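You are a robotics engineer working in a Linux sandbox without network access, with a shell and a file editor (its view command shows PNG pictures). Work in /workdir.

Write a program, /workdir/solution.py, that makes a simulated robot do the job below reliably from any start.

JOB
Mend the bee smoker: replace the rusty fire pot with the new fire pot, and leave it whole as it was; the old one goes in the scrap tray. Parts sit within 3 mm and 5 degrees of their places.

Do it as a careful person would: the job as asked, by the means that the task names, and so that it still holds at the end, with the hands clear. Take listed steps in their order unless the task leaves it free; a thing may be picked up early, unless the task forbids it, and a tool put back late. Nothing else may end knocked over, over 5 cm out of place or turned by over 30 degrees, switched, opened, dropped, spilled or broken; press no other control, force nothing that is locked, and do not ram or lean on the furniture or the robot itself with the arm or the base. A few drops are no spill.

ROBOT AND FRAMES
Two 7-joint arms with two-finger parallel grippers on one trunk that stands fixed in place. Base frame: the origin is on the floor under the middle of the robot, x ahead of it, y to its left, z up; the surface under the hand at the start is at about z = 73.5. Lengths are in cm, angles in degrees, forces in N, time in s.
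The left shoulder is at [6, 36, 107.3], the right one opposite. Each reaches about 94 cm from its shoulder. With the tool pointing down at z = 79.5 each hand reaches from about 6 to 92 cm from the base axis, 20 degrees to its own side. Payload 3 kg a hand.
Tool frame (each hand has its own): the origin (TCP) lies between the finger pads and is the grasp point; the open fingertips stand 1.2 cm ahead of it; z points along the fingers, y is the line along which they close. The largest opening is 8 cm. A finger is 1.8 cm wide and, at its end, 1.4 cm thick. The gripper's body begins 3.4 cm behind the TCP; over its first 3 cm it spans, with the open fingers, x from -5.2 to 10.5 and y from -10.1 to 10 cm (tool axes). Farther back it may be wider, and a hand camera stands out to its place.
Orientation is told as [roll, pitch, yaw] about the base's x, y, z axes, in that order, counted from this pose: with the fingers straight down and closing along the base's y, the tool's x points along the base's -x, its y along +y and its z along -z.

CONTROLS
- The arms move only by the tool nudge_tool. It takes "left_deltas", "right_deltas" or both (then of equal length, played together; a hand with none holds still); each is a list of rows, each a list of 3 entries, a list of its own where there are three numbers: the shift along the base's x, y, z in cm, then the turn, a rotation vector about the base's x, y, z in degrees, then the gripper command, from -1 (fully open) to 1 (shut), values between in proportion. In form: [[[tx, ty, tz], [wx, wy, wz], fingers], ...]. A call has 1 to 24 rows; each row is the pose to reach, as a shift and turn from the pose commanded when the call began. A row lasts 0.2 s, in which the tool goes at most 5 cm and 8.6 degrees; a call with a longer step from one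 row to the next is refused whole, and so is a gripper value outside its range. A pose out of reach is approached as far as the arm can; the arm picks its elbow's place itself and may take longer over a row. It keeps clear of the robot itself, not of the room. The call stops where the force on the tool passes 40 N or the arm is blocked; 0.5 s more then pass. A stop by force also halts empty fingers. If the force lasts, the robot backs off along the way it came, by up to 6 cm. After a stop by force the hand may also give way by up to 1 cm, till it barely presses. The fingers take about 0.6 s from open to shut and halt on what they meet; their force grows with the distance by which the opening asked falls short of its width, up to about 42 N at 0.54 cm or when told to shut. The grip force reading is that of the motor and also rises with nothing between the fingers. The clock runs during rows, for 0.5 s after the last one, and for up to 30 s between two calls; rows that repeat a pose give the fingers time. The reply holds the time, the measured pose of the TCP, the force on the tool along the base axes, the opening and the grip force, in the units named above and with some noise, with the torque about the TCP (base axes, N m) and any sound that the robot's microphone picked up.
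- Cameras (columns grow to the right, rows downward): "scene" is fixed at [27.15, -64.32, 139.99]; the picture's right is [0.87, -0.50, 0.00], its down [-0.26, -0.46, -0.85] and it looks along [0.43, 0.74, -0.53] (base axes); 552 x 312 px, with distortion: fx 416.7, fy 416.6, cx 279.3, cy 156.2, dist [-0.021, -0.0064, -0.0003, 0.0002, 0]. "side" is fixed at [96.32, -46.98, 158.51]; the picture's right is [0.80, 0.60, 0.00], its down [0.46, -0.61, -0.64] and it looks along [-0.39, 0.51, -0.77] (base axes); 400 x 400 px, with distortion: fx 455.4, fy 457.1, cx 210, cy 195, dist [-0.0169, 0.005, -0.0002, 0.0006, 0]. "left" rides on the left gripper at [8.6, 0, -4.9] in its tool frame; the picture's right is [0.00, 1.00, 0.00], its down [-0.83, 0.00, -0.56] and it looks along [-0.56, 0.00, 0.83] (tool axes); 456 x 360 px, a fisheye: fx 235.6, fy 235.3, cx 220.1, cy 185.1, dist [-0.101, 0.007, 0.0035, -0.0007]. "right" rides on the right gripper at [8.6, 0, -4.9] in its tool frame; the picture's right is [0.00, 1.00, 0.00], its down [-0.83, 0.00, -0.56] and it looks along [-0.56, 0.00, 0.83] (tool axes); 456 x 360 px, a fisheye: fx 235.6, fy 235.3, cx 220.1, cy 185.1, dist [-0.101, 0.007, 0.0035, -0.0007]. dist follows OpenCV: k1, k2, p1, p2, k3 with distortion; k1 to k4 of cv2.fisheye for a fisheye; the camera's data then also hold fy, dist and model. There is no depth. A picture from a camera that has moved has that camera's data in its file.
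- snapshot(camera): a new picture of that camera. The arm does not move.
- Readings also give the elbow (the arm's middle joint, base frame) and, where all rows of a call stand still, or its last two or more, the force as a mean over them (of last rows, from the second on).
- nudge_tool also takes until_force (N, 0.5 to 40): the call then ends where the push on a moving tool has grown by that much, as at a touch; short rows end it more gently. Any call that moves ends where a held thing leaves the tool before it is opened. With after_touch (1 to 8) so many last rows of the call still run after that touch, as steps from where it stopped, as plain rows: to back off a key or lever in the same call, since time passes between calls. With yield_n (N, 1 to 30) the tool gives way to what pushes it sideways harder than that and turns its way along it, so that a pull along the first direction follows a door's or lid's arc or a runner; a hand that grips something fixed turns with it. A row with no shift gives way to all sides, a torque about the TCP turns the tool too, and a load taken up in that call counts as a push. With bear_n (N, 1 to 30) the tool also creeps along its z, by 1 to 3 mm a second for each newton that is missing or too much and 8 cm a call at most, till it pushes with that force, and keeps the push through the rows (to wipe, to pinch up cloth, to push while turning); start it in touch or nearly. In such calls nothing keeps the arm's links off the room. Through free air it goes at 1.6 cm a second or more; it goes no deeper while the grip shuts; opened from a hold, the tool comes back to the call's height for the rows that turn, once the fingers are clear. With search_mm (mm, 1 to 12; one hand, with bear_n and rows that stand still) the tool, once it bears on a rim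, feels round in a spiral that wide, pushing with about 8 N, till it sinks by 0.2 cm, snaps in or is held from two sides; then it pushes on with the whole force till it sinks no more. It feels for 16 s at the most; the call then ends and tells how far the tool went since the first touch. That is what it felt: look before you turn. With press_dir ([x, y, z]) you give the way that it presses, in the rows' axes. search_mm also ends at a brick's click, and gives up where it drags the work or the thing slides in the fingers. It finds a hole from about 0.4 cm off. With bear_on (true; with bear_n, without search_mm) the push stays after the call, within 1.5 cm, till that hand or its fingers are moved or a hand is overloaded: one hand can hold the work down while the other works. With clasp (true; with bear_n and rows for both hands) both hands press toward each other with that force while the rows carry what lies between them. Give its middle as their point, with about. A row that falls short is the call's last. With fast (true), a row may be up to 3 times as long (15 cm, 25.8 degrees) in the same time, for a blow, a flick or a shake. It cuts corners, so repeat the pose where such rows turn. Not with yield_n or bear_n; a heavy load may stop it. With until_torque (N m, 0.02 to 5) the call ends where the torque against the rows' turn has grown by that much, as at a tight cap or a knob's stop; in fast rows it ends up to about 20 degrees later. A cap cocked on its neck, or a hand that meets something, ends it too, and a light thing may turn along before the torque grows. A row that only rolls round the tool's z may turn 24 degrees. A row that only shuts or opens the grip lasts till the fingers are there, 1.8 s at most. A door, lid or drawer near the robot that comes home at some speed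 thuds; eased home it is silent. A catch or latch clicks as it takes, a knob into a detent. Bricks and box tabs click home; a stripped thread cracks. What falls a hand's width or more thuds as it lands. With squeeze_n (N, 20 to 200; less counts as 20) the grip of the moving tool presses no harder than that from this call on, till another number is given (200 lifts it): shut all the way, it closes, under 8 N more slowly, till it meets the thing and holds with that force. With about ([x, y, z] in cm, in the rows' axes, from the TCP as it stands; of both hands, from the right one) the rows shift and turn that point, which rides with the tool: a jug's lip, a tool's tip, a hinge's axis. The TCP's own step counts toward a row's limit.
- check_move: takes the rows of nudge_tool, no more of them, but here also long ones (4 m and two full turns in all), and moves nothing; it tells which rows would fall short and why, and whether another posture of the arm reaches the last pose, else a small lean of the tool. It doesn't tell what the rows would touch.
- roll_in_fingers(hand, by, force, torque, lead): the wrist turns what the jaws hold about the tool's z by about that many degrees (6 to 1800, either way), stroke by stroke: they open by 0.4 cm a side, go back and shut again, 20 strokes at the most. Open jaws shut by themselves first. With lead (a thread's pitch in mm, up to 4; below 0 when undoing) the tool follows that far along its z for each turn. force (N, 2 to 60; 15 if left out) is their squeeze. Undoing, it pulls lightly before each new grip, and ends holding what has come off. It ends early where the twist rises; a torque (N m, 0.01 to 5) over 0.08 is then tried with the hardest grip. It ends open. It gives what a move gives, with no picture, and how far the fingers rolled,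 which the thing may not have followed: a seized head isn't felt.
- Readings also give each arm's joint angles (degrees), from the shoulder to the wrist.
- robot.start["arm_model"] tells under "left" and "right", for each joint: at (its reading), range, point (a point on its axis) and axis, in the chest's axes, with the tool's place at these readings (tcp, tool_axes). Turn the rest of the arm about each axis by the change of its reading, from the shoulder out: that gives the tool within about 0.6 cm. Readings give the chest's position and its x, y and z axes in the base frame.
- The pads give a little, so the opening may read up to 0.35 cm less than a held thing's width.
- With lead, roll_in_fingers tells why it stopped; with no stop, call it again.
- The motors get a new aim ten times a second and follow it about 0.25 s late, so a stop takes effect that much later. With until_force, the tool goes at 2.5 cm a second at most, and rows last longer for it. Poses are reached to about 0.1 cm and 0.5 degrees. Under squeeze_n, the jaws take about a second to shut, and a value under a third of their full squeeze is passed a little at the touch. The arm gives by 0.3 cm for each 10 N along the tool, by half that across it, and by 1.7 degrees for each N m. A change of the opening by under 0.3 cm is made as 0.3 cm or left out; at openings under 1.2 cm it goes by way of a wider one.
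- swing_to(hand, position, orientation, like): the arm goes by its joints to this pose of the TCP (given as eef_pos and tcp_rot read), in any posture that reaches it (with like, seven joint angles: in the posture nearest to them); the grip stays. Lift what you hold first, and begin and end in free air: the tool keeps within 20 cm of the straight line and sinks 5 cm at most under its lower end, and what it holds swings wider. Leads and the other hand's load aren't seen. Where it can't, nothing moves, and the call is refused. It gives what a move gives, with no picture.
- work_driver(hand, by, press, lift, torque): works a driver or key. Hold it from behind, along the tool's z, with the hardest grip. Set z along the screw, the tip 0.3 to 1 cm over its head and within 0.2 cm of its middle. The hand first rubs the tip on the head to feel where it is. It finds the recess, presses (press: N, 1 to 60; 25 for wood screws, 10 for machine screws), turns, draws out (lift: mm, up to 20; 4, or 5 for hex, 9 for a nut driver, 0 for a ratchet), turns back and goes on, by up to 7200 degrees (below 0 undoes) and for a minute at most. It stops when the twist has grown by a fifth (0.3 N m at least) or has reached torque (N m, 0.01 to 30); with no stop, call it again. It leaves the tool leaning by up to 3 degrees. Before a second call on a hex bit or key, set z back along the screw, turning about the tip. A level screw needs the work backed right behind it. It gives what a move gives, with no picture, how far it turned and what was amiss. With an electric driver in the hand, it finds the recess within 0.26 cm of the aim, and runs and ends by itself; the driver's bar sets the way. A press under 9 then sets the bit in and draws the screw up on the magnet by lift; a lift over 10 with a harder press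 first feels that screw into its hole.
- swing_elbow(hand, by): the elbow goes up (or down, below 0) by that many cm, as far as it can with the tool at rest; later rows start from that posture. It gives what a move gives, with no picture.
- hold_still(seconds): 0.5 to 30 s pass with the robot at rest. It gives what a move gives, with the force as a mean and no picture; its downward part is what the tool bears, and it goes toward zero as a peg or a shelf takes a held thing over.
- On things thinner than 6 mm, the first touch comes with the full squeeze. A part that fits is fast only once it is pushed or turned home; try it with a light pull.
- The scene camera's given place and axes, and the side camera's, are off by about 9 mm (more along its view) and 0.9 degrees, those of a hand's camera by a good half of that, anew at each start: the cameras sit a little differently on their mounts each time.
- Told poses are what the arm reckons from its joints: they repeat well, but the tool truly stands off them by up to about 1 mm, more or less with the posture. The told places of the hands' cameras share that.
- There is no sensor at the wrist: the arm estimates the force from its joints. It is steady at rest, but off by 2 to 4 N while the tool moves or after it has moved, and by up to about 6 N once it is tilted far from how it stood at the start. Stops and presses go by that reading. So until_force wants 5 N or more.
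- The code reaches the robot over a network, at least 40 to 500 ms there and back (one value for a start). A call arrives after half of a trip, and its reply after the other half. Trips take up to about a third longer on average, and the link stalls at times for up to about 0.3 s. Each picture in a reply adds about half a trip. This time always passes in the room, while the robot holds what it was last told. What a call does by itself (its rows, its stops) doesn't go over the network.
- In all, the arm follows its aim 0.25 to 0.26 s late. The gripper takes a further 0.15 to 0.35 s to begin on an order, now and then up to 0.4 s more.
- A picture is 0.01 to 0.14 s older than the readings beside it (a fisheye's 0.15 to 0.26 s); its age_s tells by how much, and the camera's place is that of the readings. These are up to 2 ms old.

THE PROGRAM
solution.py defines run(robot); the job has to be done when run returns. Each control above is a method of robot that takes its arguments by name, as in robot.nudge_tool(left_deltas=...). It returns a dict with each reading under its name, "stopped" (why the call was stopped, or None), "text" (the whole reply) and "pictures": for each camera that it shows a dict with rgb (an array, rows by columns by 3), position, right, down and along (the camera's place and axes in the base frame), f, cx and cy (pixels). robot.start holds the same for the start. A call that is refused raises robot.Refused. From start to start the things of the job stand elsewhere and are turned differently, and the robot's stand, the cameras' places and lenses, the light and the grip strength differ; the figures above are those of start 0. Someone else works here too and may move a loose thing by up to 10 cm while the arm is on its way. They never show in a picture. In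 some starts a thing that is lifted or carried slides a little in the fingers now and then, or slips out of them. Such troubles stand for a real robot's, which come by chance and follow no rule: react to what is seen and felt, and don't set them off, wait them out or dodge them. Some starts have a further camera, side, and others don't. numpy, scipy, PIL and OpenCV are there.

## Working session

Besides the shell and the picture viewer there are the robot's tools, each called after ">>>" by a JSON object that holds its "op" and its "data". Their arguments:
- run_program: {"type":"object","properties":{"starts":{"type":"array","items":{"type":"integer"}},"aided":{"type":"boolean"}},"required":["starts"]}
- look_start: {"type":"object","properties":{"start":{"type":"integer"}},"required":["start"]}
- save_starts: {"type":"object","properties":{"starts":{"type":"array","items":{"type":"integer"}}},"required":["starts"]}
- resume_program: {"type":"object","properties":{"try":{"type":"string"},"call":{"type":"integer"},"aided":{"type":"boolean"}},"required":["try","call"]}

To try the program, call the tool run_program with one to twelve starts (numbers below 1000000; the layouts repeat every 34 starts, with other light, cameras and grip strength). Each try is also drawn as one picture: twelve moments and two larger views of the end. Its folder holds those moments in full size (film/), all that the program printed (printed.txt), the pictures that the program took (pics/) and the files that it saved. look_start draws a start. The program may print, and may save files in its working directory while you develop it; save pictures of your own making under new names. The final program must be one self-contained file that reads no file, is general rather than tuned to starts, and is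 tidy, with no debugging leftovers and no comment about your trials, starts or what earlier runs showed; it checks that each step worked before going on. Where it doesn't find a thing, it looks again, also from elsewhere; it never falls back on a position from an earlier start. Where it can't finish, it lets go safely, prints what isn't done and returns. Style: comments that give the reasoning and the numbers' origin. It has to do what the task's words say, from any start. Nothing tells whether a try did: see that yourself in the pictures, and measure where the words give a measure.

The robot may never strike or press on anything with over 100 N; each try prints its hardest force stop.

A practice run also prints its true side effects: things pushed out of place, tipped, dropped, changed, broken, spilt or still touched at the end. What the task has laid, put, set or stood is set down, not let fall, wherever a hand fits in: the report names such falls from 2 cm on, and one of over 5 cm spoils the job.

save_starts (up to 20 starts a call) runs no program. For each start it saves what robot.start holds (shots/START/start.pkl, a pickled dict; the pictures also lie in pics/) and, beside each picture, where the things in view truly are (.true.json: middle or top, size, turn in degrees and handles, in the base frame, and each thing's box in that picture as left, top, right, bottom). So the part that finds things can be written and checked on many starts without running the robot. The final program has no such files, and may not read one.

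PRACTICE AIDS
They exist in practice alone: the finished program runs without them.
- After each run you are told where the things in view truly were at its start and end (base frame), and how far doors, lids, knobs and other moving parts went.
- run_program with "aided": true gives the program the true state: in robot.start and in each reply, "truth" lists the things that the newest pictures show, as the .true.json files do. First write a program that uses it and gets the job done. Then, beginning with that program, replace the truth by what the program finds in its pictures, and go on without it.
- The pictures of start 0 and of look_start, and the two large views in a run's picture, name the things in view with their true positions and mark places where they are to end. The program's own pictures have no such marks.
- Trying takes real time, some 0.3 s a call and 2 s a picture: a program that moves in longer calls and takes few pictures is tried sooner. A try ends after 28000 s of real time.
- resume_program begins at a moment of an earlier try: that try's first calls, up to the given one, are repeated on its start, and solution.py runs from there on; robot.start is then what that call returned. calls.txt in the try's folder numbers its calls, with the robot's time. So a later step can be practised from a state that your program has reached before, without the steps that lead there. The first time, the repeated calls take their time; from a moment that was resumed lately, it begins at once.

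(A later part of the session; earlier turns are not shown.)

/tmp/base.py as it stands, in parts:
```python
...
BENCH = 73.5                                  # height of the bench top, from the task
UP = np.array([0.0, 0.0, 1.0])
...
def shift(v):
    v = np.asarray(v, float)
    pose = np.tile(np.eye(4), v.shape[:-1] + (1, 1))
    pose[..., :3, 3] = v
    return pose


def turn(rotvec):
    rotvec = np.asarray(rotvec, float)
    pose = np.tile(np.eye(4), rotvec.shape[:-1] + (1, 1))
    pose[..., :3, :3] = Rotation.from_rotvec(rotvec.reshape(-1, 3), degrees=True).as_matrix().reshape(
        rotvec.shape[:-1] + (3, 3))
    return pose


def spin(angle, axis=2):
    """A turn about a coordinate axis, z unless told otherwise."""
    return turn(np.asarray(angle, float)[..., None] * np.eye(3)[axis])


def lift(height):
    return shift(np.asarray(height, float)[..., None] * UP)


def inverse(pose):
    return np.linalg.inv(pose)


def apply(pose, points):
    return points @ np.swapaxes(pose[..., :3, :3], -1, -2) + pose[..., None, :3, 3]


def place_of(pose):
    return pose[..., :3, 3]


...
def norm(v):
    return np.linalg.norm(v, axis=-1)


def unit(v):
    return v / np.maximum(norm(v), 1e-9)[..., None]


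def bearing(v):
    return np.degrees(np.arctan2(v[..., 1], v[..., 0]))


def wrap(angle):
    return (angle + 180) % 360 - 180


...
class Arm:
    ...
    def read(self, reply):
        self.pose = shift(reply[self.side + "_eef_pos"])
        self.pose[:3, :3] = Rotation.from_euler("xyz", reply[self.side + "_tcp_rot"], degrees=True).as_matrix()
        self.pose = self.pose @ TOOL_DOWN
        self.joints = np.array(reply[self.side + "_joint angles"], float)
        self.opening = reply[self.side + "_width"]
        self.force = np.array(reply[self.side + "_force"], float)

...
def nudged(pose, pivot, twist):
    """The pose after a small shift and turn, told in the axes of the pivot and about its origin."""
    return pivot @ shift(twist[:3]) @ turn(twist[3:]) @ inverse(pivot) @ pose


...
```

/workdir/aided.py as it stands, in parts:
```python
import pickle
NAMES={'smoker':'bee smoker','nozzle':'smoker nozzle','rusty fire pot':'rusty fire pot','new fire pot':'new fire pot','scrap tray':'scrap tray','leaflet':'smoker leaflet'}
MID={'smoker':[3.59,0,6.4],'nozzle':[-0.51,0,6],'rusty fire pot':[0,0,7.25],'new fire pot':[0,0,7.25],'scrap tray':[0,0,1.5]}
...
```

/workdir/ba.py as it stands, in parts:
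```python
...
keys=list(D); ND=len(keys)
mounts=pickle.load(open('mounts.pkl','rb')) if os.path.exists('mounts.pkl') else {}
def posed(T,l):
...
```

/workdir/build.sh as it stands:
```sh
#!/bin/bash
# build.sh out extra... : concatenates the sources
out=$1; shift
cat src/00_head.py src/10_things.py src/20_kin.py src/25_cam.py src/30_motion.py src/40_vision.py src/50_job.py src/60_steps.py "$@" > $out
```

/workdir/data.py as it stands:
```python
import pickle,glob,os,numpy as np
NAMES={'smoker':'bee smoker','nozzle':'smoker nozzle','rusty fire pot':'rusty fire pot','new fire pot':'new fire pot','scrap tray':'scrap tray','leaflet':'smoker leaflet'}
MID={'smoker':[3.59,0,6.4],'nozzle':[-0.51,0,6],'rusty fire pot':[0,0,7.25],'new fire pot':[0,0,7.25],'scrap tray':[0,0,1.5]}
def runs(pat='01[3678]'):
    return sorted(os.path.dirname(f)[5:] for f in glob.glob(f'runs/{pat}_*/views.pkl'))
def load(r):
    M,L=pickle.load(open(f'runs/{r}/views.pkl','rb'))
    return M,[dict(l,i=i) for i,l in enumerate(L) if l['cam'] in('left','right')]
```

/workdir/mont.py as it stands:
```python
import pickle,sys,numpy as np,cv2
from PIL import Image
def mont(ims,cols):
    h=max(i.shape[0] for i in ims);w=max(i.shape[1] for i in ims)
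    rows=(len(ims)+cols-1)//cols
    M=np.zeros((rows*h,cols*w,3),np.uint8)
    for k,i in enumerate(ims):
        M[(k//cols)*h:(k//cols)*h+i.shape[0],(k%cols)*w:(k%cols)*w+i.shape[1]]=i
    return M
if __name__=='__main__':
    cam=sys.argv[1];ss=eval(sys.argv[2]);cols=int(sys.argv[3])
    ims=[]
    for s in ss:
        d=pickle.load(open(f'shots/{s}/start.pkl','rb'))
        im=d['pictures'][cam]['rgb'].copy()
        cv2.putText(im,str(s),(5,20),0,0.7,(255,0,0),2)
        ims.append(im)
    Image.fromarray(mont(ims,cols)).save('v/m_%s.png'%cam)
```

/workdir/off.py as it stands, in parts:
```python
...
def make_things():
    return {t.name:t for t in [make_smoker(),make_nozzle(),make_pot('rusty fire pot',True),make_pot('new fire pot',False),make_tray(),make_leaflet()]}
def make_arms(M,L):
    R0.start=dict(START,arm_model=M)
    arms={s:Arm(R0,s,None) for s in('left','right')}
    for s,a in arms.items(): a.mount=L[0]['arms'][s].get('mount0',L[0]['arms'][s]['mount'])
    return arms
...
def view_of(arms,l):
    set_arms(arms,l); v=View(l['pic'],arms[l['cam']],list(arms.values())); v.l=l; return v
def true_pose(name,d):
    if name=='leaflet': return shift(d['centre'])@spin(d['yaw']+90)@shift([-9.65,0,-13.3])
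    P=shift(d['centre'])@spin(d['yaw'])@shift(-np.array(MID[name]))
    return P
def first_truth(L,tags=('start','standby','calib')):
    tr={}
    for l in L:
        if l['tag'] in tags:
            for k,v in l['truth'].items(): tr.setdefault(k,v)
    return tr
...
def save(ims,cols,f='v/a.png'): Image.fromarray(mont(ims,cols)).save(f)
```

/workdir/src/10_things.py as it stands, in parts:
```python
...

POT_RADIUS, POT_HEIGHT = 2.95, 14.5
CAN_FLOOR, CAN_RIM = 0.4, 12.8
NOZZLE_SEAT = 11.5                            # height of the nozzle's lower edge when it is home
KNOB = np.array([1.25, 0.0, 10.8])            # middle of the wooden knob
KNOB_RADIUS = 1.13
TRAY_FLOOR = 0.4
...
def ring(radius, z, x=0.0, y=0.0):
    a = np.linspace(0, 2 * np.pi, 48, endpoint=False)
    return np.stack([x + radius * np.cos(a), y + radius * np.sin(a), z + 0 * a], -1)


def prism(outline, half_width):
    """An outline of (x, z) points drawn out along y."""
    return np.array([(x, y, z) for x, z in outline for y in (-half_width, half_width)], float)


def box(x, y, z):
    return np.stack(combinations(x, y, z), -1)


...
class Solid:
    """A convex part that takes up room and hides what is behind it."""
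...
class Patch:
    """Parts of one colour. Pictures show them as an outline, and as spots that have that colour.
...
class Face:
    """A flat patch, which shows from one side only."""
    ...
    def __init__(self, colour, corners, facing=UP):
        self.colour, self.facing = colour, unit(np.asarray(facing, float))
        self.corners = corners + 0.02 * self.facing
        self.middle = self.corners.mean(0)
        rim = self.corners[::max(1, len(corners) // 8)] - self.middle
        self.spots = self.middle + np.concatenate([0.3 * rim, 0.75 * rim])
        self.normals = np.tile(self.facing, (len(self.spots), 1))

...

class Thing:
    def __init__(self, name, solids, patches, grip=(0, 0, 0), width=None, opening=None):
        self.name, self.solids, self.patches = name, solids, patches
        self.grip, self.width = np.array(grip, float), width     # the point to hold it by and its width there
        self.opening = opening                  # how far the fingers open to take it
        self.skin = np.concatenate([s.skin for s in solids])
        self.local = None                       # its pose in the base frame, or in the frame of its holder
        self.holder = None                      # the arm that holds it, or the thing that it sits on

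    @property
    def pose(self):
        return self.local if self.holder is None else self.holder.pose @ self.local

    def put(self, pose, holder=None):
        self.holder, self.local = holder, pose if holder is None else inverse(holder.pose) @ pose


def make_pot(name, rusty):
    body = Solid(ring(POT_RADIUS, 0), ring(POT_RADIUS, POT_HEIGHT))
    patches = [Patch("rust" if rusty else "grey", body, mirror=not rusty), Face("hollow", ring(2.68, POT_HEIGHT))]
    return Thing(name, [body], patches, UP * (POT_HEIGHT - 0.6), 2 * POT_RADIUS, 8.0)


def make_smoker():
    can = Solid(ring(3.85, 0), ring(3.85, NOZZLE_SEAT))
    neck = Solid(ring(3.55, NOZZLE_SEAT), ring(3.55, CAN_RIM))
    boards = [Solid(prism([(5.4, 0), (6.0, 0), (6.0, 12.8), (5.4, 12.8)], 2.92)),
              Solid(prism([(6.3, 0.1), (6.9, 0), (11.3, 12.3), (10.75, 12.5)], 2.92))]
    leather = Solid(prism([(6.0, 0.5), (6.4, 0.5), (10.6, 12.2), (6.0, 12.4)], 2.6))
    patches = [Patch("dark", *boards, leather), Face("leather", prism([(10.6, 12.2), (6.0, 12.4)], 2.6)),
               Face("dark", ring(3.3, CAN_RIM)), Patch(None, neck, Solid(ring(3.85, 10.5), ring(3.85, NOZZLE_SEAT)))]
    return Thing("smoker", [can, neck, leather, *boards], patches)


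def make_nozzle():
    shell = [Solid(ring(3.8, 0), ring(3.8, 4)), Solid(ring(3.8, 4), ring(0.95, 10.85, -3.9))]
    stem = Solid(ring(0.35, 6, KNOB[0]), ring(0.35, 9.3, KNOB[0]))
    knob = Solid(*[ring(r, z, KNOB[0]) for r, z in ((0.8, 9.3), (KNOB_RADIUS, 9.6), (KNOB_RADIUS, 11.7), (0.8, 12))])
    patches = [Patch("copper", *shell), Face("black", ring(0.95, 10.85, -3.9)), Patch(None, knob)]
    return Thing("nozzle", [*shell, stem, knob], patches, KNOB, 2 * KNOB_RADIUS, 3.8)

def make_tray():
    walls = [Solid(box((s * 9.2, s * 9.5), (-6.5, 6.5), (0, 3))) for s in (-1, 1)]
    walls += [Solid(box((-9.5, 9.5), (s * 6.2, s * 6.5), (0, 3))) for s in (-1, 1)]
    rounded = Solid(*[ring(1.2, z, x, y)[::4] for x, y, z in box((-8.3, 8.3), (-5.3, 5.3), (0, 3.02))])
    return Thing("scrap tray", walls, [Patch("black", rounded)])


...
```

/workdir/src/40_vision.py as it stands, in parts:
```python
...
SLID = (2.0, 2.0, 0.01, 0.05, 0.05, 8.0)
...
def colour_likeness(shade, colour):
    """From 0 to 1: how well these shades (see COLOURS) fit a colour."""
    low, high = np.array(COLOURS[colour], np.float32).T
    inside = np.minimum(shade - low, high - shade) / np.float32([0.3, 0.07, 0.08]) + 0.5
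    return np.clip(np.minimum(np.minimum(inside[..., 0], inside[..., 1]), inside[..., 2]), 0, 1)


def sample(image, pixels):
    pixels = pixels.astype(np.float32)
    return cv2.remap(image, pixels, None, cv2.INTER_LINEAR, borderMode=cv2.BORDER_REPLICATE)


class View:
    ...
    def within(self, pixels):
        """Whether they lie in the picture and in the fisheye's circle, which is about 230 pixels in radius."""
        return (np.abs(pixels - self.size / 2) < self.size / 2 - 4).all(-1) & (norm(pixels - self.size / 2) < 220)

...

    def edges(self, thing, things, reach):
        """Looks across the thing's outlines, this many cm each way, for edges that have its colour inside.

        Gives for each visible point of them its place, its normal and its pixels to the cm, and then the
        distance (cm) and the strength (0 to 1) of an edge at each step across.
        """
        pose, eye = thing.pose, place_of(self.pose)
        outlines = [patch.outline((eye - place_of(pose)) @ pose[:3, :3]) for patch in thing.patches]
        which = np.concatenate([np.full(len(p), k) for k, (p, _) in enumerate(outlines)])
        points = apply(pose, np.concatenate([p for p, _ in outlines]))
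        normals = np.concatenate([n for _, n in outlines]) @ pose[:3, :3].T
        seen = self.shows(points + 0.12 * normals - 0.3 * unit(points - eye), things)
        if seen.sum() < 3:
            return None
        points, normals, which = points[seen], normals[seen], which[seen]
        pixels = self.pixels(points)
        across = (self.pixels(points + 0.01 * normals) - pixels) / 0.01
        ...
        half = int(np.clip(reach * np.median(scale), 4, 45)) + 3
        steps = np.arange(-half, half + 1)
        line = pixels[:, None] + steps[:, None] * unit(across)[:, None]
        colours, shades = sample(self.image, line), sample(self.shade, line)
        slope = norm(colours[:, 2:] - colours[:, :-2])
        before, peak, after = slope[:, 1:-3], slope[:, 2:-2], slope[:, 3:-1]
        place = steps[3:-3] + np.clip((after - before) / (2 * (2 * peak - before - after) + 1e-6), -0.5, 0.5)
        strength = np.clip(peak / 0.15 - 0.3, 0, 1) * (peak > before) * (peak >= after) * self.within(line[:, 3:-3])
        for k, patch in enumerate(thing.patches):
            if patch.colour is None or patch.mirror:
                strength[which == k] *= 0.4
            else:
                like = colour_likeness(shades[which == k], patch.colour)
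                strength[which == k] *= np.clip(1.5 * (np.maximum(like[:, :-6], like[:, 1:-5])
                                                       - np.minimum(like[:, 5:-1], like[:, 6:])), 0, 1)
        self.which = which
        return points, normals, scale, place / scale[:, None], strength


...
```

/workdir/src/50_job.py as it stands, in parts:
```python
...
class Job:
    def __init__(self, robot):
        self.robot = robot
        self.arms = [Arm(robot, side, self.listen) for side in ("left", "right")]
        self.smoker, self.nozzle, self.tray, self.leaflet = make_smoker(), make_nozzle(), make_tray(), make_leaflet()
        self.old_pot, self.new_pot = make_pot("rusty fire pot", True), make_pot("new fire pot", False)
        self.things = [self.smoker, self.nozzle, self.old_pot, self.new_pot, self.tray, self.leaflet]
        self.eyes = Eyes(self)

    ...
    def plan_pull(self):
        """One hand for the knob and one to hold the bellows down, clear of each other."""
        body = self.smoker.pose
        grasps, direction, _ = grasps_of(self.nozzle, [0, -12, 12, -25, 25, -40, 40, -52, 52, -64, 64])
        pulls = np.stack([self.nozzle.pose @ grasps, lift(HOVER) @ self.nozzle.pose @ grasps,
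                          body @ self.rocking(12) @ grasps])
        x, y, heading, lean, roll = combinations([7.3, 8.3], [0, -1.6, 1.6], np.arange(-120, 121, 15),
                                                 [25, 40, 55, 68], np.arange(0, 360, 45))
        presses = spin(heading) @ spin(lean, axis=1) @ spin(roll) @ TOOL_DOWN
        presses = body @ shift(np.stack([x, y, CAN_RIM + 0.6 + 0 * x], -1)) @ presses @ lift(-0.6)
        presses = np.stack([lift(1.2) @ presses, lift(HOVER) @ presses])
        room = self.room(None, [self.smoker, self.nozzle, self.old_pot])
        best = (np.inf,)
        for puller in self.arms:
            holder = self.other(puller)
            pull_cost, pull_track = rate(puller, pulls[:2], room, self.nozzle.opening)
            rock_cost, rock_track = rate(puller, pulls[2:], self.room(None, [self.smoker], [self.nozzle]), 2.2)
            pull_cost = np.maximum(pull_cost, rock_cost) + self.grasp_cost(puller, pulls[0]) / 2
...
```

View /workdir/v/a.png

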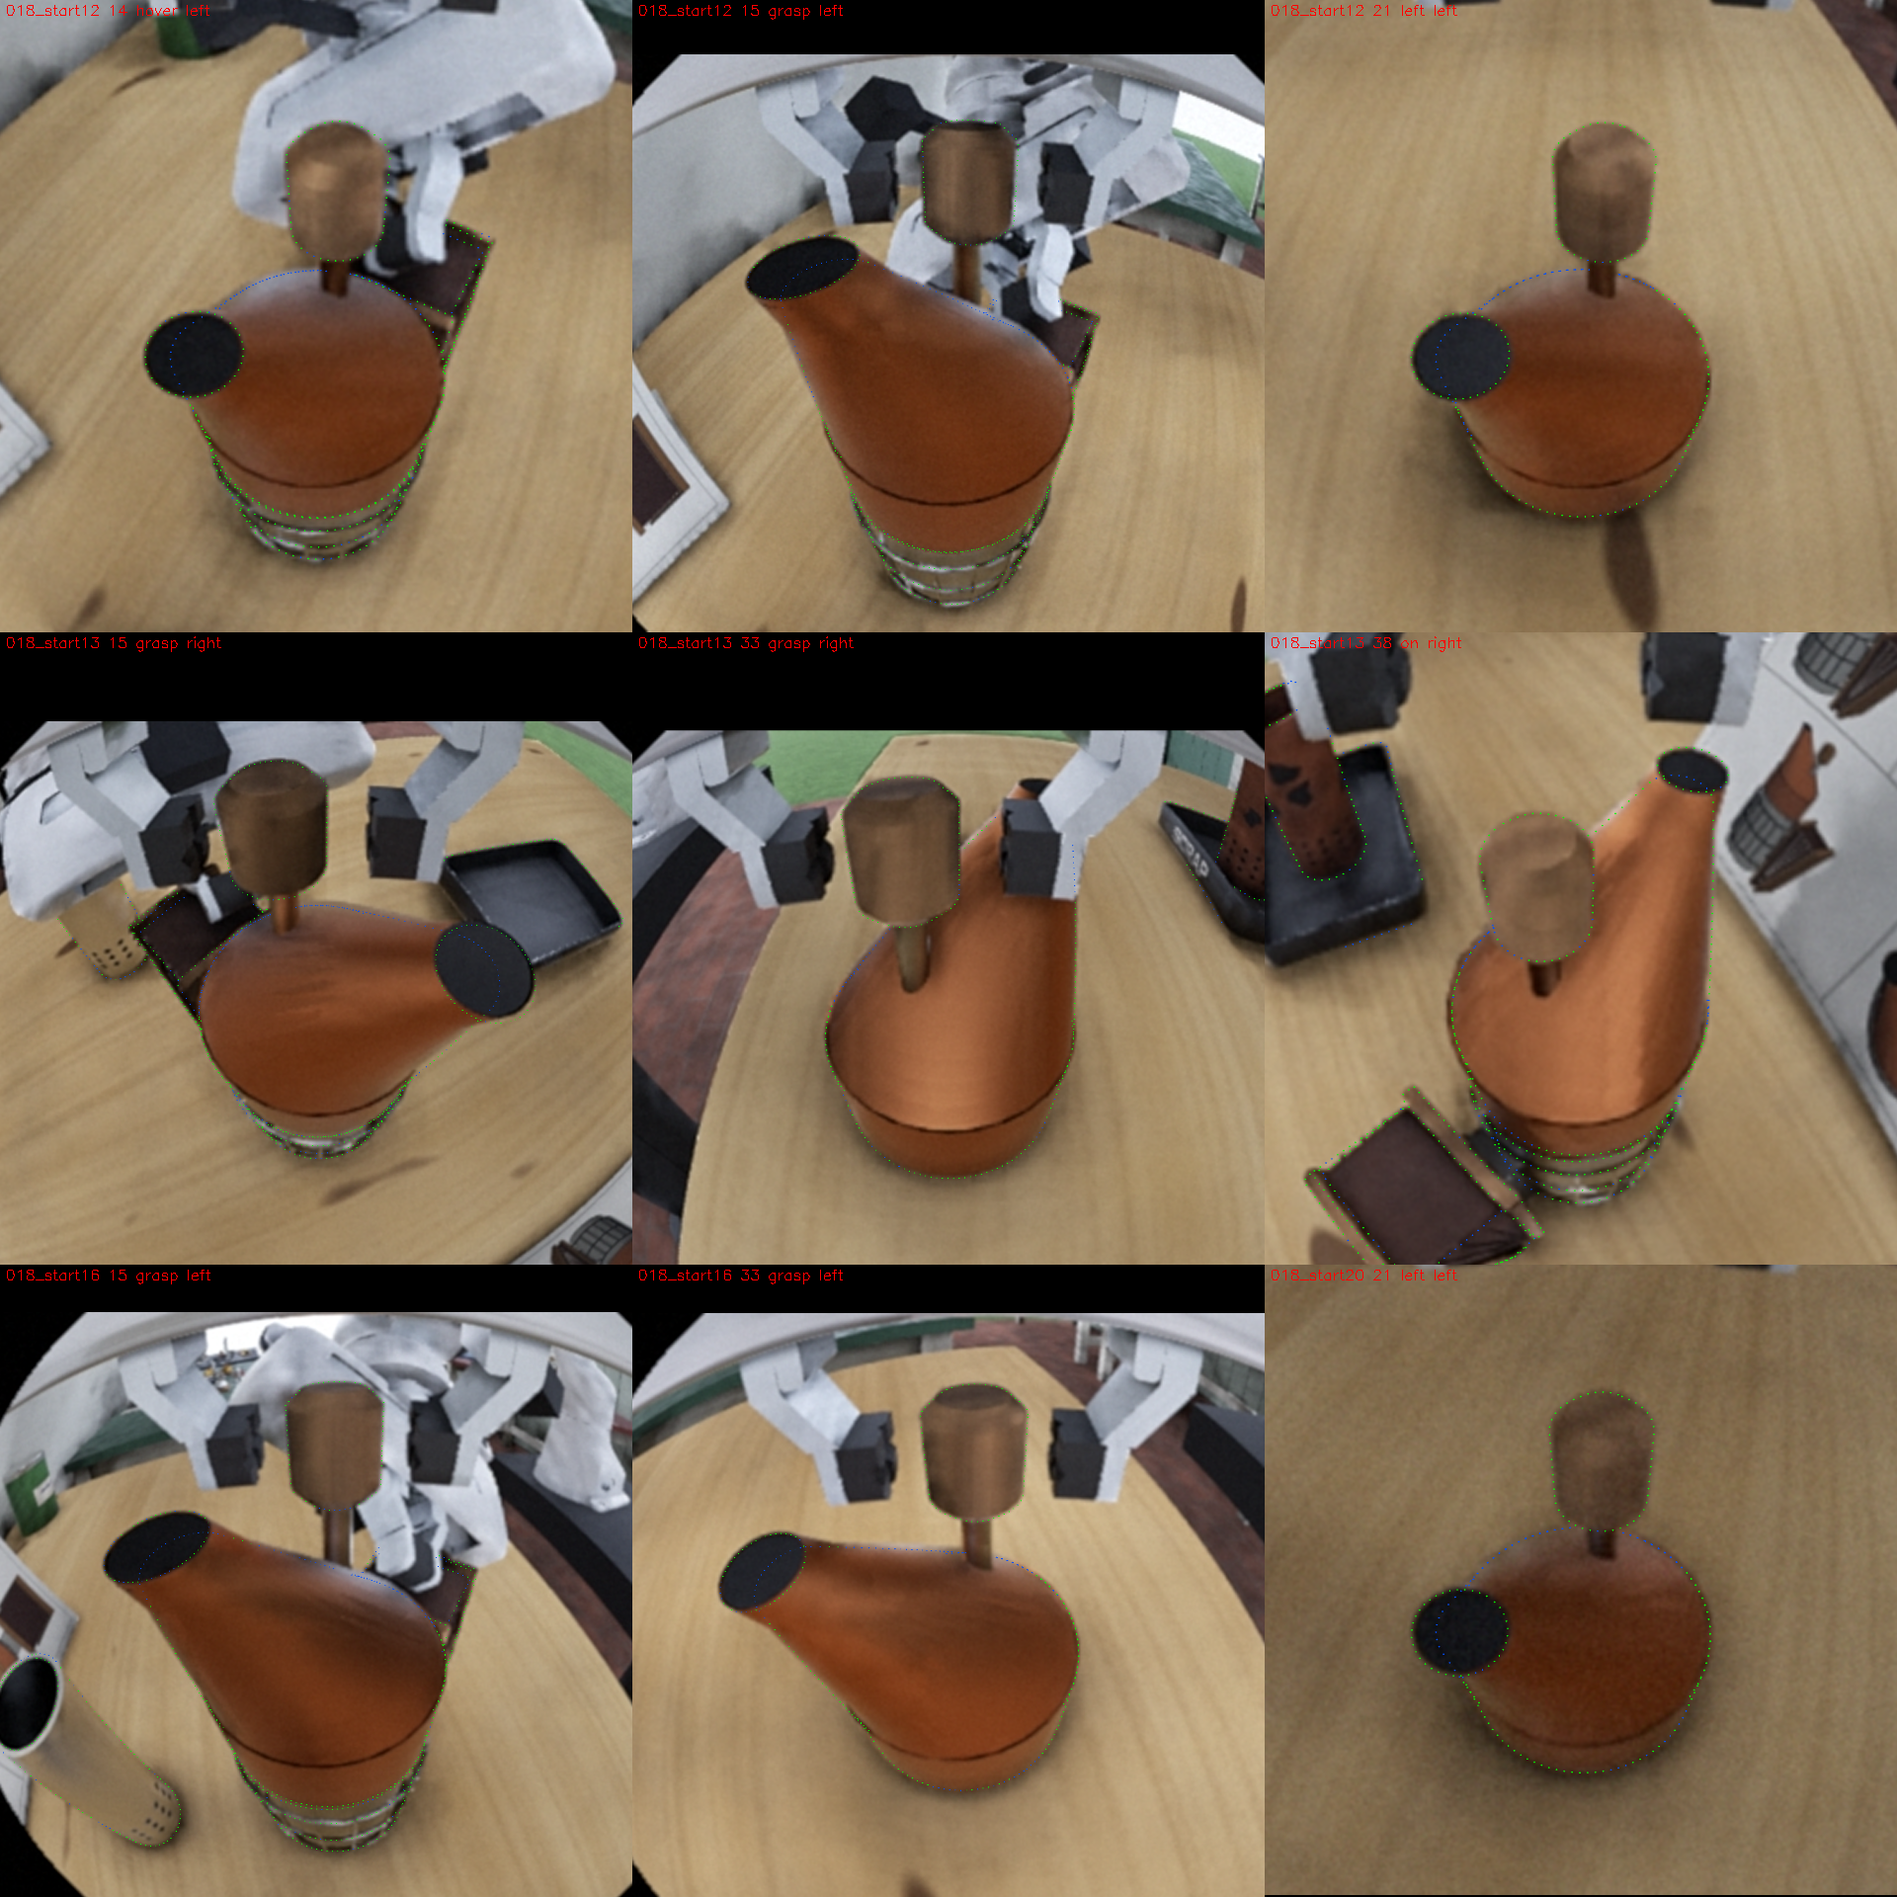

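```bash
cd /workdir && python - <<'E'
s=open('src/10_things.py').read()
s=s.replace("""POT_RADIUS, POT_HEIGHT = 2.95, 14.5
CAN_FLOOR, CAN_RIM = 0.4, 12.8
""","""POT_RADIUS, POT_HEIGHT = 2.92, 14.5
CAN_FLOOR, CAN_RIM = 0.4, 12.55
BELLOWS_TOP = 12.75
""").replace("KNOB = np.array([1.25, 0.0, 10.8])            # middle of the wooden knob\nKNOB_RADIUS = 1.13","KNOB = np.array([1.16, 0.0, 10.7])            # the point of the wooden knob that is gripped\nKNOB_RADIUS = 1.14")
a=s.index("class Thing:")
s=s[:a]+'''class Thing:
    """Its patches' colours tell roughly where it is, and its outlines tell exactly."""

    def __init__(self, name, solids, patches, outlines, grip=(0, 0, 0), width=None, opening=None):
        self.name, self.solids, self.patches, self.outlines = name, solids, patches, outlines
        self.grip, self.width = np.array(grip, float), width     # the point to hold it by and its width there
        self.opening = opening                  # how far the fingers open to take it
        self.skin = np.concatenate([s.skin for s in solids])
        self.middle = (self.skin.min(0) + self.skin.max(0)) / 2
        self.local = None                       # its pose in the base frame, or in the frame of its holder
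        self.holder = None                      # the arm that holds it, or the thing that it sits on

    @property
    def pose(self):
        return self.local if self.holder is None else self.holder.pose @ self.local

    @property
    def centre(self):
        return apply(self.pose, self.middle[None])[0]

    def put(self, pose, holder=None):
        self.holder, self.local = holder, pose if holder is None else inverse(holder.pose) @ pose


def make_pot(name, rusty):
    body = Solid(ring(POT_RADIUS, 0), ring(POT_RADIUS, POT_HEIGHT))
    patches = [Patch("rust" if rusty else "grey", body, mirror=not rusty), Face("hollow", ring(2.62, POT_HEIGHT))]
    return Thing(name, [body], patches, patches, UP * (POT_HEIGHT - 0.6), 2 * POT_RADIUS, 8.0)


def make_smoker():
    can = Solid(ring(3.9, 0), ring(3.9, NOZZLE_SEAT))
    shoulder = Solid(ring(4.1, NOZZLE_SEAT), ring(3.4, CAN_RIM))
    boards = [Solid(prism([(5.38, 0), (6.02, 0), (6.02, BELLOWS_TOP), (5.38, BELLOWS_TOP)], 2.82)),
              Solid(prism([(6.7, 0.2), (7.39, 0), (11.17, 12.44), (10.49, 12.65)], 2.82))]
    leather = Solid(prism([(6.02, 0.5), (6.8, 0.5), (10.4, 12.3), (6.02, 12.3)], 2.6))
    top = Face("leather", prism([(6.06, 12.3), (10.38, 12.3)], 2.6))
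    outlines = [top, Face("dark", ring(3.42, 12.4)), *[Patch(None, part) for part in (shoulder, *boards)],
                *[Face(None, ring(4.28, z)) for z in (1.88, 5.88, 9.76)]]                  # the cage's hoops
    return Thing("smoker", [can, shoulder, leather, *boards], [top, Patch("dark", leather)], outlines)


def make_nozzle():
    seam, neck, spout = ring(4.06, 3.9), ring(0.95, 10.0, -3.62), ring(0.93, 10.8, -4.14)
    shell = [Solid(ring(4.08, 0), seam), Solid(seam, neck), Solid(neck, spout)]
    stem = Solid(ring(0.35, 6, KNOB[0]), ring(0.35, 9, KNOB[0]))
    knob = Solid(*[ring(r, z, KNOB[0]) for r, z in ((0.74, 9), (KNOB_RADIUS, 9.4), (KNOB_RADIUS, 11.6), (0.74, 12))])
    patches = [Patch("copper", *shell), Face("black", spout)]
    return Thing("nozzle", [*shell, stem, knob], patches, [*patches, Patch(None, knob)], KNOB, 2 * KNOB_RADIUS, 3.8)


def make_tray():
    walls = [Solid(box((s * 9.1, s * 9.5), (-6.5, 6.5), (0, 3))) for s in (-1, 1)]
    walls += [Solid(box((-9.5, 9.5), (s * 6.1, s * 6.5), (0, 3))) for s in (-1, 1)]
    rounded = Solid(*[ring(1.1 + z / 15, z, x, y)[::4] for x, y, z in box((-8.1, 8.1), (-5.1, 5.1), (0, 3.02))])
    patches = [Patch("black", rounded)]
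    return Thing("scrap tray", walls, patches, patches)


def make_leaflet():
    stand = Solid(prism([(0, 0), (19.3, 0), (19.3, 26.5)], 21))
    apron = Face("bench", box((-5, -1), (-21, -7, 7, 21), [0]))     # the wall has the sheet's colour, but not this
    sheet = Face("grey", prism([(0, 0), (6.4, 8.8), (12.9, 17.7), (19.3, 26.5)], 21), (-26.5, 0, 19.3))
    return Thing("leaflet", [stand], [sheet, apron], [sheet])


'''
s=s.replace("""        rim = self.corners[::max(1, len(corners) // 8)] - self.middle
        self.spots = self.middle + np.concatenate([0.3 * rim, 0.75 * rim])
""","""        rim = self.corners[::max(1, len(corners) // 8)] - self.middle
        self.spots = self.middle + np.concatenate([0.4 * rim, 0.85 * rim])
""")
open('src/10_things.py','w').write(s)

s=open('src/40_vision.py').read()
s=s.replace("for patch in thing.patches]\n        which","for patch in thing.outlines]\n        which").replace("for k, patch in enumerate(thing.patches):","for k, patch in enumerate(thing.outlines):")
s=s.replace("""np.minimum(like[:, 5:-1], like[:, 6:])), 0, 1)""","""np.minimum(like[:, 5:-1], like[:, 6:])), 0.12, 1)""")
s=s.replace("""    def edges(self, thing, things, reach):""","""    def depth_map(self, things):
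        \"\"\"The same for every fourth pixel; 0 outside the fisheye's circle.\"\"\"
        pixels = np.stack(np.meshgrid(*[np.arange(0, n, 4) for n in self.size]), -1)
        bent = (pixels - self.centre) / self.focus
        table = np.linspace(0, 1.3, 200)
        angle = np.interp(norm(bent), table * np.polyval(self.lens, table ** 2), table)[..., None]
        rays = np.concatenate([unit(bent) * np.sin(angle), np.cos(angle)], -1) @ self.pose[:3, :3].T
        far = np.minimum(self.depth(rays.reshape(-1, 3), things), 200).reshape(pixels.shape[:2])
        return (far * self.within(pixels)).astype(np.float32)

    def edges(self, thing, things, reach):""")
s+='''class Likeness:
    """Tells how well the colours in some views bear out poses of a thing (and of what sits on it)."""

    def __init__(self, views, thing, things):
        group = [thing] + [t for t in things if t.holder is thing]
        self.patches = [(p, np.eye(4) if t is thing else t.local) for t in group for p in t.patches]
        self.views = [(v, v.depth_map([t for t in things if t not in group]),
                       {p.colour: colour_likeness(v.shade, p.colour) for p, _ in self.patches}) for v in views]

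    def __call__(self, poses, step=1):
        """From -1 to 1 for each pose, and near 0 where little is in sight. step leaves out spots, for speed."""
        if len(poses) > 8000:
            return np.concatenate([self(part, step) for part in np.array_split(poses, 2)])
        agreed, seen = np.zeros((2, len(poses)))
        for patch, local in self.patches:
            frames = (poses @ local).astype(np.float32)
            spots = apply(frames, patch.spots[::step].astype(np.float32))
            normals = patch.normals[::step].astype(np.float32) @ np.swapaxes(frames[:, :3, :3], 1, 2)
            for view, depth, likeness in self.views:
                rays, pixels = spots - place_of(view.pose).astype(np.float32), view.pixels(spots)
                far = norm(rays)
                facing = -(rays * normals).sum(-1) / far
                weight = np.clip(2 * facing - 0.2, 0, 1) * (sample(depth, pixels / 4) > far - 1)
                if patch.mirror:
                    weight *= rays[..., 2] / far + 2 * facing * normals[..., 2] > 0.2
                agreed += (weight * (2 * sample(likeness[patch.colour], pixels) - 1)).sum(-1)
                seen += weight.sum(-1)
        return agreed / (seen + 16 / step)


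def distinct(poses, scores, thing, count):
    """The best poses, leaving out each that is much like a better one."""
    marks = apply(poses, np.array([thing.middle, thing.patches[-1].spots.mean(0)]))
    chosen, scores = [], scores.copy()
    while len(chosen) < count and scores.max() > -9:
        chosen.append(np.argmax(scores))
        scores[norm(marks - marks[chosen[-1]]).max(-1) < 3.5] = -9
    return poses[chosen]


def hunt(likeness, thing, poses, doubt):
    """The few poses that fit the colours best: out of the many given, and then bettered by trial and error."""
    poses = poses[np.argsort(-likeness(poses, 5))[:2500]]
    poses = distinct(poses, likeness(poses), thing, 16)
    chance = np.random.default_rng(0)
    for share in (0.8, 0.6, 0.45, 0.3, 0.2):
        twists = chance.normal(size=(len(poses), 60, 6)) * doubt * (1, 1, 1, 1.6, 1.6, 1.6) * share
        twists[:, 0] = 0
        pivots = shift(apply(poses, thing.middle[None]))
        trials = pivots @ shift(twists[..., :3]) @ turn(twists[..., 3:]) @ inverse(pivots) @ poses[:, None]
        scores = likeness(trials.reshape(-1, 4, 4)).reshape(len(poses), -1)
        poses = trials[np.arange(len(poses)), scores.argmax(1)]
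    return distinct(poses, scores.max(1), thing, 4)


def resting(thing, turns, near=None, within=None, heights=(0,)):
    """Poses of the thing, turned in these ways, all over the bench or near a place; it reaches down to the bench
    or stays these heights above it."""
    places = box(np.arange(30, 120, 2.2), np.arange(-66, 67, 2.2), BENCH + np.array(heights))
    if near is not None:
        places = places[norm((places - near)[:, :2]) < within]
    turns = turns @ shift(-thing.middle)
    turns = lift(-apply(turns, thing.skin)[..., 2].min(-1)) @ turns
    return (shift(places)[:, None] @ turns).reshape(-1, 4, 4)


'''
open('src/40_vision.py','w').write(s)
s=open('src/50_job.py').read()
s=s.replace("CAN_RIM + 0.6 + 0 * x","BELLOWS_TOP + 0.6 + 0 * x")
open('src/50_job.py','w').write(s)
E
cat > h1.py <<'E'
exec(open('off.py').read())
# coarse hunts from the first views only
for r in runs(sys.argv[1]):
    M,L=load(r); arms=make_arms(M,L); T=make_things(); tr=first_truth(L)
    V=[view_of(arms,l) for l in L if l['tag'] in('start','standby')]
    T['smoker'].put(np.eye(4)); T['nozzle'].put(lift(NOZZLE_SEAT),T['smoker']); known=[T['nozzle']]
    out=r
    for n,yaws in(('smoker',range(0,360,30)),('leaflet',range(-40,41,10)),('scrap tray',range(0,180,20)),('new fire pot',[0])):
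        t=T[n]; t0=time.time(); lk=Likeness(V,t,known+[t]); c=hunt(lk,t,resting(t,spin(list(yaws))),SLID); sc=lk(c)
        t.put(c[0]); known.append(t)
        out+=f' | {n[:6]} {sc}'
        if NAMES[n] in tr:
            P=true_pose(n,tr[NAMES[n]]); e=norm(place_of(c)-place_of(P)); out+=f' e={e[0]:.1f}'+('' if e[0]<2.5 else f' BAD {e}')
            if n=='smoker': out+=f' {wrap(bearing(c[0,:3,0])-bearing(P[:3,0])):.0f}deg'
        else: out+=f' {t.centre[:2].round()}'
    print(out,round(time.time()-t0,1),flush=True)
E
export OMP_NUM_THREADS=1 OPENBLAS_NUM_THREADS=1; time python h1.py '01[678]'
```

```text
016_start19 | smoker [0.55 0.32 0.16 0.14] e=1.2 -8deg | leafle [0.81 0.81 0.81 0.81] e=48.9 BAD [48.89 34.48 47.86 37.98] | scrap  [0.79 0.   0.   0.  ] e=2.5 | new fi [0.12 0.06 0.06 0.06] e=82.3 BAD [ 82.27 100.1   95.44  96.81] 0.4
016_start2 | smoker [ 0.5   0.34 -0.05] e=1.5 6deg | leafle [0.79 0.78 0.77 0.75] e=42.3 BAD [42.3  34.99 41.73 49.59] | scrap  [0.79 0.   0.   0.  ] e=0.1 | new fi [0.15 0.08 0.03 0.  ] e=0.6 0.3
016_start21 | smoker [0.48 0.38 0.22 0.08] e=0.3 4deg | leafle [0.79 0.79 0.77 0.77] e=36.1 BAD [36.1  55.85 52.86 49.53] | scrap  [0.77 0.   0.  ] e=1.7 | new fi [0.1  0.04 0.02 0.  ] e=84.5 BAD [84.54 18.74 46.46 53.84] 0.3
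016_start31 | smoker [0.45 0.14 0.12 0.07] e=0.6 6deg | leafle [0.75 0.75 0.75 0.74] [119.  28.] | scrap  [0.73 0.  ] e=0.5 | new fi [ 0.03  0.    0.   -0.  ] e=29.1 BAD [29.11 48.72 53.63 87.25] 0.3
016_start32 | smoker [0.62 0.26 0.25] e=0.5 -2deg | leafle [0.78 0.78 0.77 0.77] e=41.5 BAD [41.45 66.01 30.25 15.66] | scrap  [0.75 0.   0.   0.  ] e=0.9 | new fi [0.26 0.18 0.04 0.  ] e=0.4 0.3
016_start33 | smoker [ 0.48  0.01 -0.02 -0.03] e=0.5 0deg | leafle [0.85 0.83 0.8  0.8 ] e=38.4 BAD [38.39 31.25 28.69  4.11] | scrap  [0.78 0.   0.   0.  ] e=0.2 | new fi [0.17 0.17 0.13 0.04] e=78.7 BAD [78.72 84.63 45.61  0.63] 0.3
017_start1 | smoker [0.49 0.15 0.1  0.09] e=0.4 8deg | leafle [0.79 0.79 0.79 0.79] [119. -33.] | scrap  [0.72 0.  ] e=0.3 | new fi [0.21 0.03 0.   0.  ] e=1.0 0.4
017_start19 | smoker [0.56 0.35 0.18 0.13] e=1.3 -8deg | leafle [0.82 0.82 0.81 0.8 ] e=37.6 BAD [37.63 34.91 49.05 56.84] | scrap  [0.79 0.06 0.   0.  ] e=2.5 | new fi [0.14 0.07 0.04 0.01] e=82.1 BAD [82.06  0.49 33.2  23.87] 0.3
017_start21 | smoker [0.45 0.35 0.21 0.06] e=0.3 5deg | leafle [0.79 0.78 0.77 0.77] e=57.4 BAD [57.38 36.19 53.15 43.18] | scrap  [0.77 0.  ] e=1.6 | new fi [0.1  0.06 0.05 0.04] e=84.5 BAD [84.54 99.95 46.92 18.83] 0.3
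017_start3 | smoker [0.41 0.08 0.07 0.04] e=0.2 -2deg | leafle [0.75 0.75 0.73 0.73] e=54.4 BAD [54.44 55.31 53.8  49.63] | scrap  [0.77 0.48 0.01 0.01] e=0.8 | new fi [0.22 0.1  0.08 0.07] e=96.1 BAD [ 96.13 100.91  20.45 107.55] 0.3
017_start4 | smoker [ 0.48  0.02 -0.02 -0.02] e=0.6 -2deg | leafle [0.83 0.83 0.83 0.83] e=58.9 BAD [58.89 31.7  56.33 60.2 ] | scrap  [0.56 0.48 0.   0.  ] e=1.6 | new fi [0.23 0.21 0.06 0.  ] e=0.2 0.3
017_start5 | smoker [ 0.41  0.07  0.04 -0.02] e=1.3 -4deg | leafle [0.76 0.75 0.74 0.74] e=46.6 BAD [46.6  45.5  46.52 48.32] | scrap  [0.82 0.   0.   0.  ] e=1.6 | new fi [0.25 0.09 0.06 0.06] e=91.3 BAD [91.25 21.65 94.38 89.67] 0.3
018_start10 | smoker [0.54 0.35 0.17 0.1 ] e=0.3 -1deg | leafle [0.79 0.79 0.78 0.78] [119.  38.] | scrap  [0.81 0.   0.  ] e=0.6 | new fi [0.15 0.14 0.01 0.  ] e=82.6 BAD [82.59 23.18 46.25 61.5 ] 0.3
018_start11 | smoker [0.53 0.1  0.09 0.01] e=0.6 -6deg | leafle [0.8  0.8  0.79 0.76] e=31.9 BAD [31.9  38.12 29.23 40.02] | scrap  [0.68 0.01 0.   0.  ] e=1.4 | new fi [0.2  0.17 0.1  0.04] e=71.4 BAD [71.4   1.35 31.91 49.8 ] 0.3
018_start12 | smoker [ 0.49  0.02 -0.02 -0.06] e=0.9 -4deg | leafle [0.85 0.78 0.78 0.76] e=4.2 BAD [ 4.19 44.6  63.25 14.59] | scrap  [0.84 0.2  0.19] e=1.2 | new fi [0.28 0.2  0.13 0.  ] e=0.6 0.3
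018_start13 | smoker [0.48 0.16 0.14 0.12] e=1.1 0deg | leafle [0.75 0.74 0.73 0.72] e=30.2 BAD [30.24 59.89  2.9  57.  ] | scrap  [0.68 0.42 0.08 0.  ] e=0.4 | new fi [0.16 0.04 0.02 0.  ] e=76.9 BAD [76.92  1.2  54.57 58.57] 0.3
018_start14 | smoker [ 0.39  0.09  0.02 -0.03] e=0.4 -2deg | leafle [0.79 0.78 0.77 0.76] e=52.7 BAD [52.73 51.7  48.18 48.69] | scrap  [0.74 0.02 0.   0.  ] e=0.5 | new fi [0.14 0.13 0.06 0.06] e=86.5 BAD [86.54  1.38 95.27 98.19] 0.3
018_start15 | smoker [0.44 0.12 0.1  0.05] e=0.6 -0deg | leafle [0.82 0.8  0.8  0.8 ] [116. -28.] | scrap  [0.75 0.   0.   0.  ] e=0.5 | new fi [0.15 0.1  0.   0.  ] e=81.5 BAD [81.52 47.06 37.4  23.33] 0.3
018_start16 | smoker [0.43 0.2  0.05 0.05] e=0.2 4deg | leafle [0.75 0.75 0.74 0.72] e=38.8 BAD [38.79 40.47  1.15 45.41] | scrap  [0.67 0.   0.   0.  ] e=0.4 | new fi [0.2  0.16 0.12 0.11] e=67.1 BAD [67.06 77.58 49.88 50.63] 0.3
018_start17 | smoker [ 0.43 -0.   -0.07 -0.12] e=0.2 2deg | leafle [0.81 0.81 0.78 0.78] e=61.0 BAD [60.98 37.35 31.93 50.58] | scrap  [0.66 0.02 0.  ] e=0.6 | new fi [0.19 0.1  0.06 0.04] e=85.2 BAD [ 85.2   24.23 103.59   0.75] 0.3
018_start18 | smoker [0.49 0.15 0.11 0.05] e=0.3 -1deg | leafle [0.84 0.82 0.81 0.81] e=66.1 BAD [66.12 57.41 68.33 54.47] | scrap  [0.73 0.11 0.   0.  ] e=1.1 | new fi [0.31 0.16 0.15 0.15] e=0.2 0.3
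018_start20 | smoker [ 0.47  0.21  0.09 -0.05] e=0.5 -5deg | leafle [0.84 0.82 0.82 0.82] e=63.4 BAD [63.4  55.72 36.2  38.89] | scrap  [0.64 0.05 0.05 0.03] e=0.7 | new fi [0.13 0.11 0.1  0.08] e=35.6 BAD [35.56 40.72 16.85  0.2 ] 0.3
018_start6 | smoker [0.56 0.14 0.06 0.06] e=0.4 1deg | leafle [0.79 0.78 0.76 0.76] [119. -29.] | scrap  [0.69 0.   0.   0.  ] e=0.9 | new fi [0.17 0.13 0.01 0.  ] e=65.3 BAD [65.27 63.83 63.57 31.48] 0.4
018_start8 | smoker [ 0.61  0.28 -0.02] e=0.5 -7deg | leafle [0.83 0.8  0.8  0.8 ] e=50.3 BAD [50.33 46.42 49.83 52.05] | scrap  [0.78 0.   0.   0.  ] e=0.7 | new fi [0.22 0.14 0.06 0.06] e=0.7 0.4
real	0m53.747s
user	0m52.479s
sys	0m1.934s
```

```bash
cd /workdir && cat > l1.py <<'E'
exec(open('off.py').read())
mounts=pickle.load(open('mounts.pkl','rb')); ims=[]
for r in ['016_start19','018_start12','018_start20','018_start14']:
    M,L=load(r); arms=make_arms(M,L); T=make_things(); tr=first_truth(L); t=T['leaflet']
    for k,s in enumerate(('left','right')): arms[s].mount=nudged(arms[s].mount,arms[s].mount,mounts[r][6*k:6*k+6])
    t.put(true_pose('leaflet',tr['smoker leaflet']))
    for l in [l for l in L if l['tag'] in('calib','standby')][1::3]:
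        v=view_of(arms,l)
        s,y=np.meshgrid(np.linspace(36,-4,400),np.linspace(25,-25,500),indexing='ij')
        P=np.stack([s*19.3/32.8,y,s*26.5/32.8],-1); im=sample(l['pic']['rgb'],v.pixels(apply(t.pose,P)))
        cv2.rectangle(im,(40,32),(460,360),(0,255,0),1); ims.append(im)
save(ims,3)
E
python l1.py
```

```text
(no output)
```

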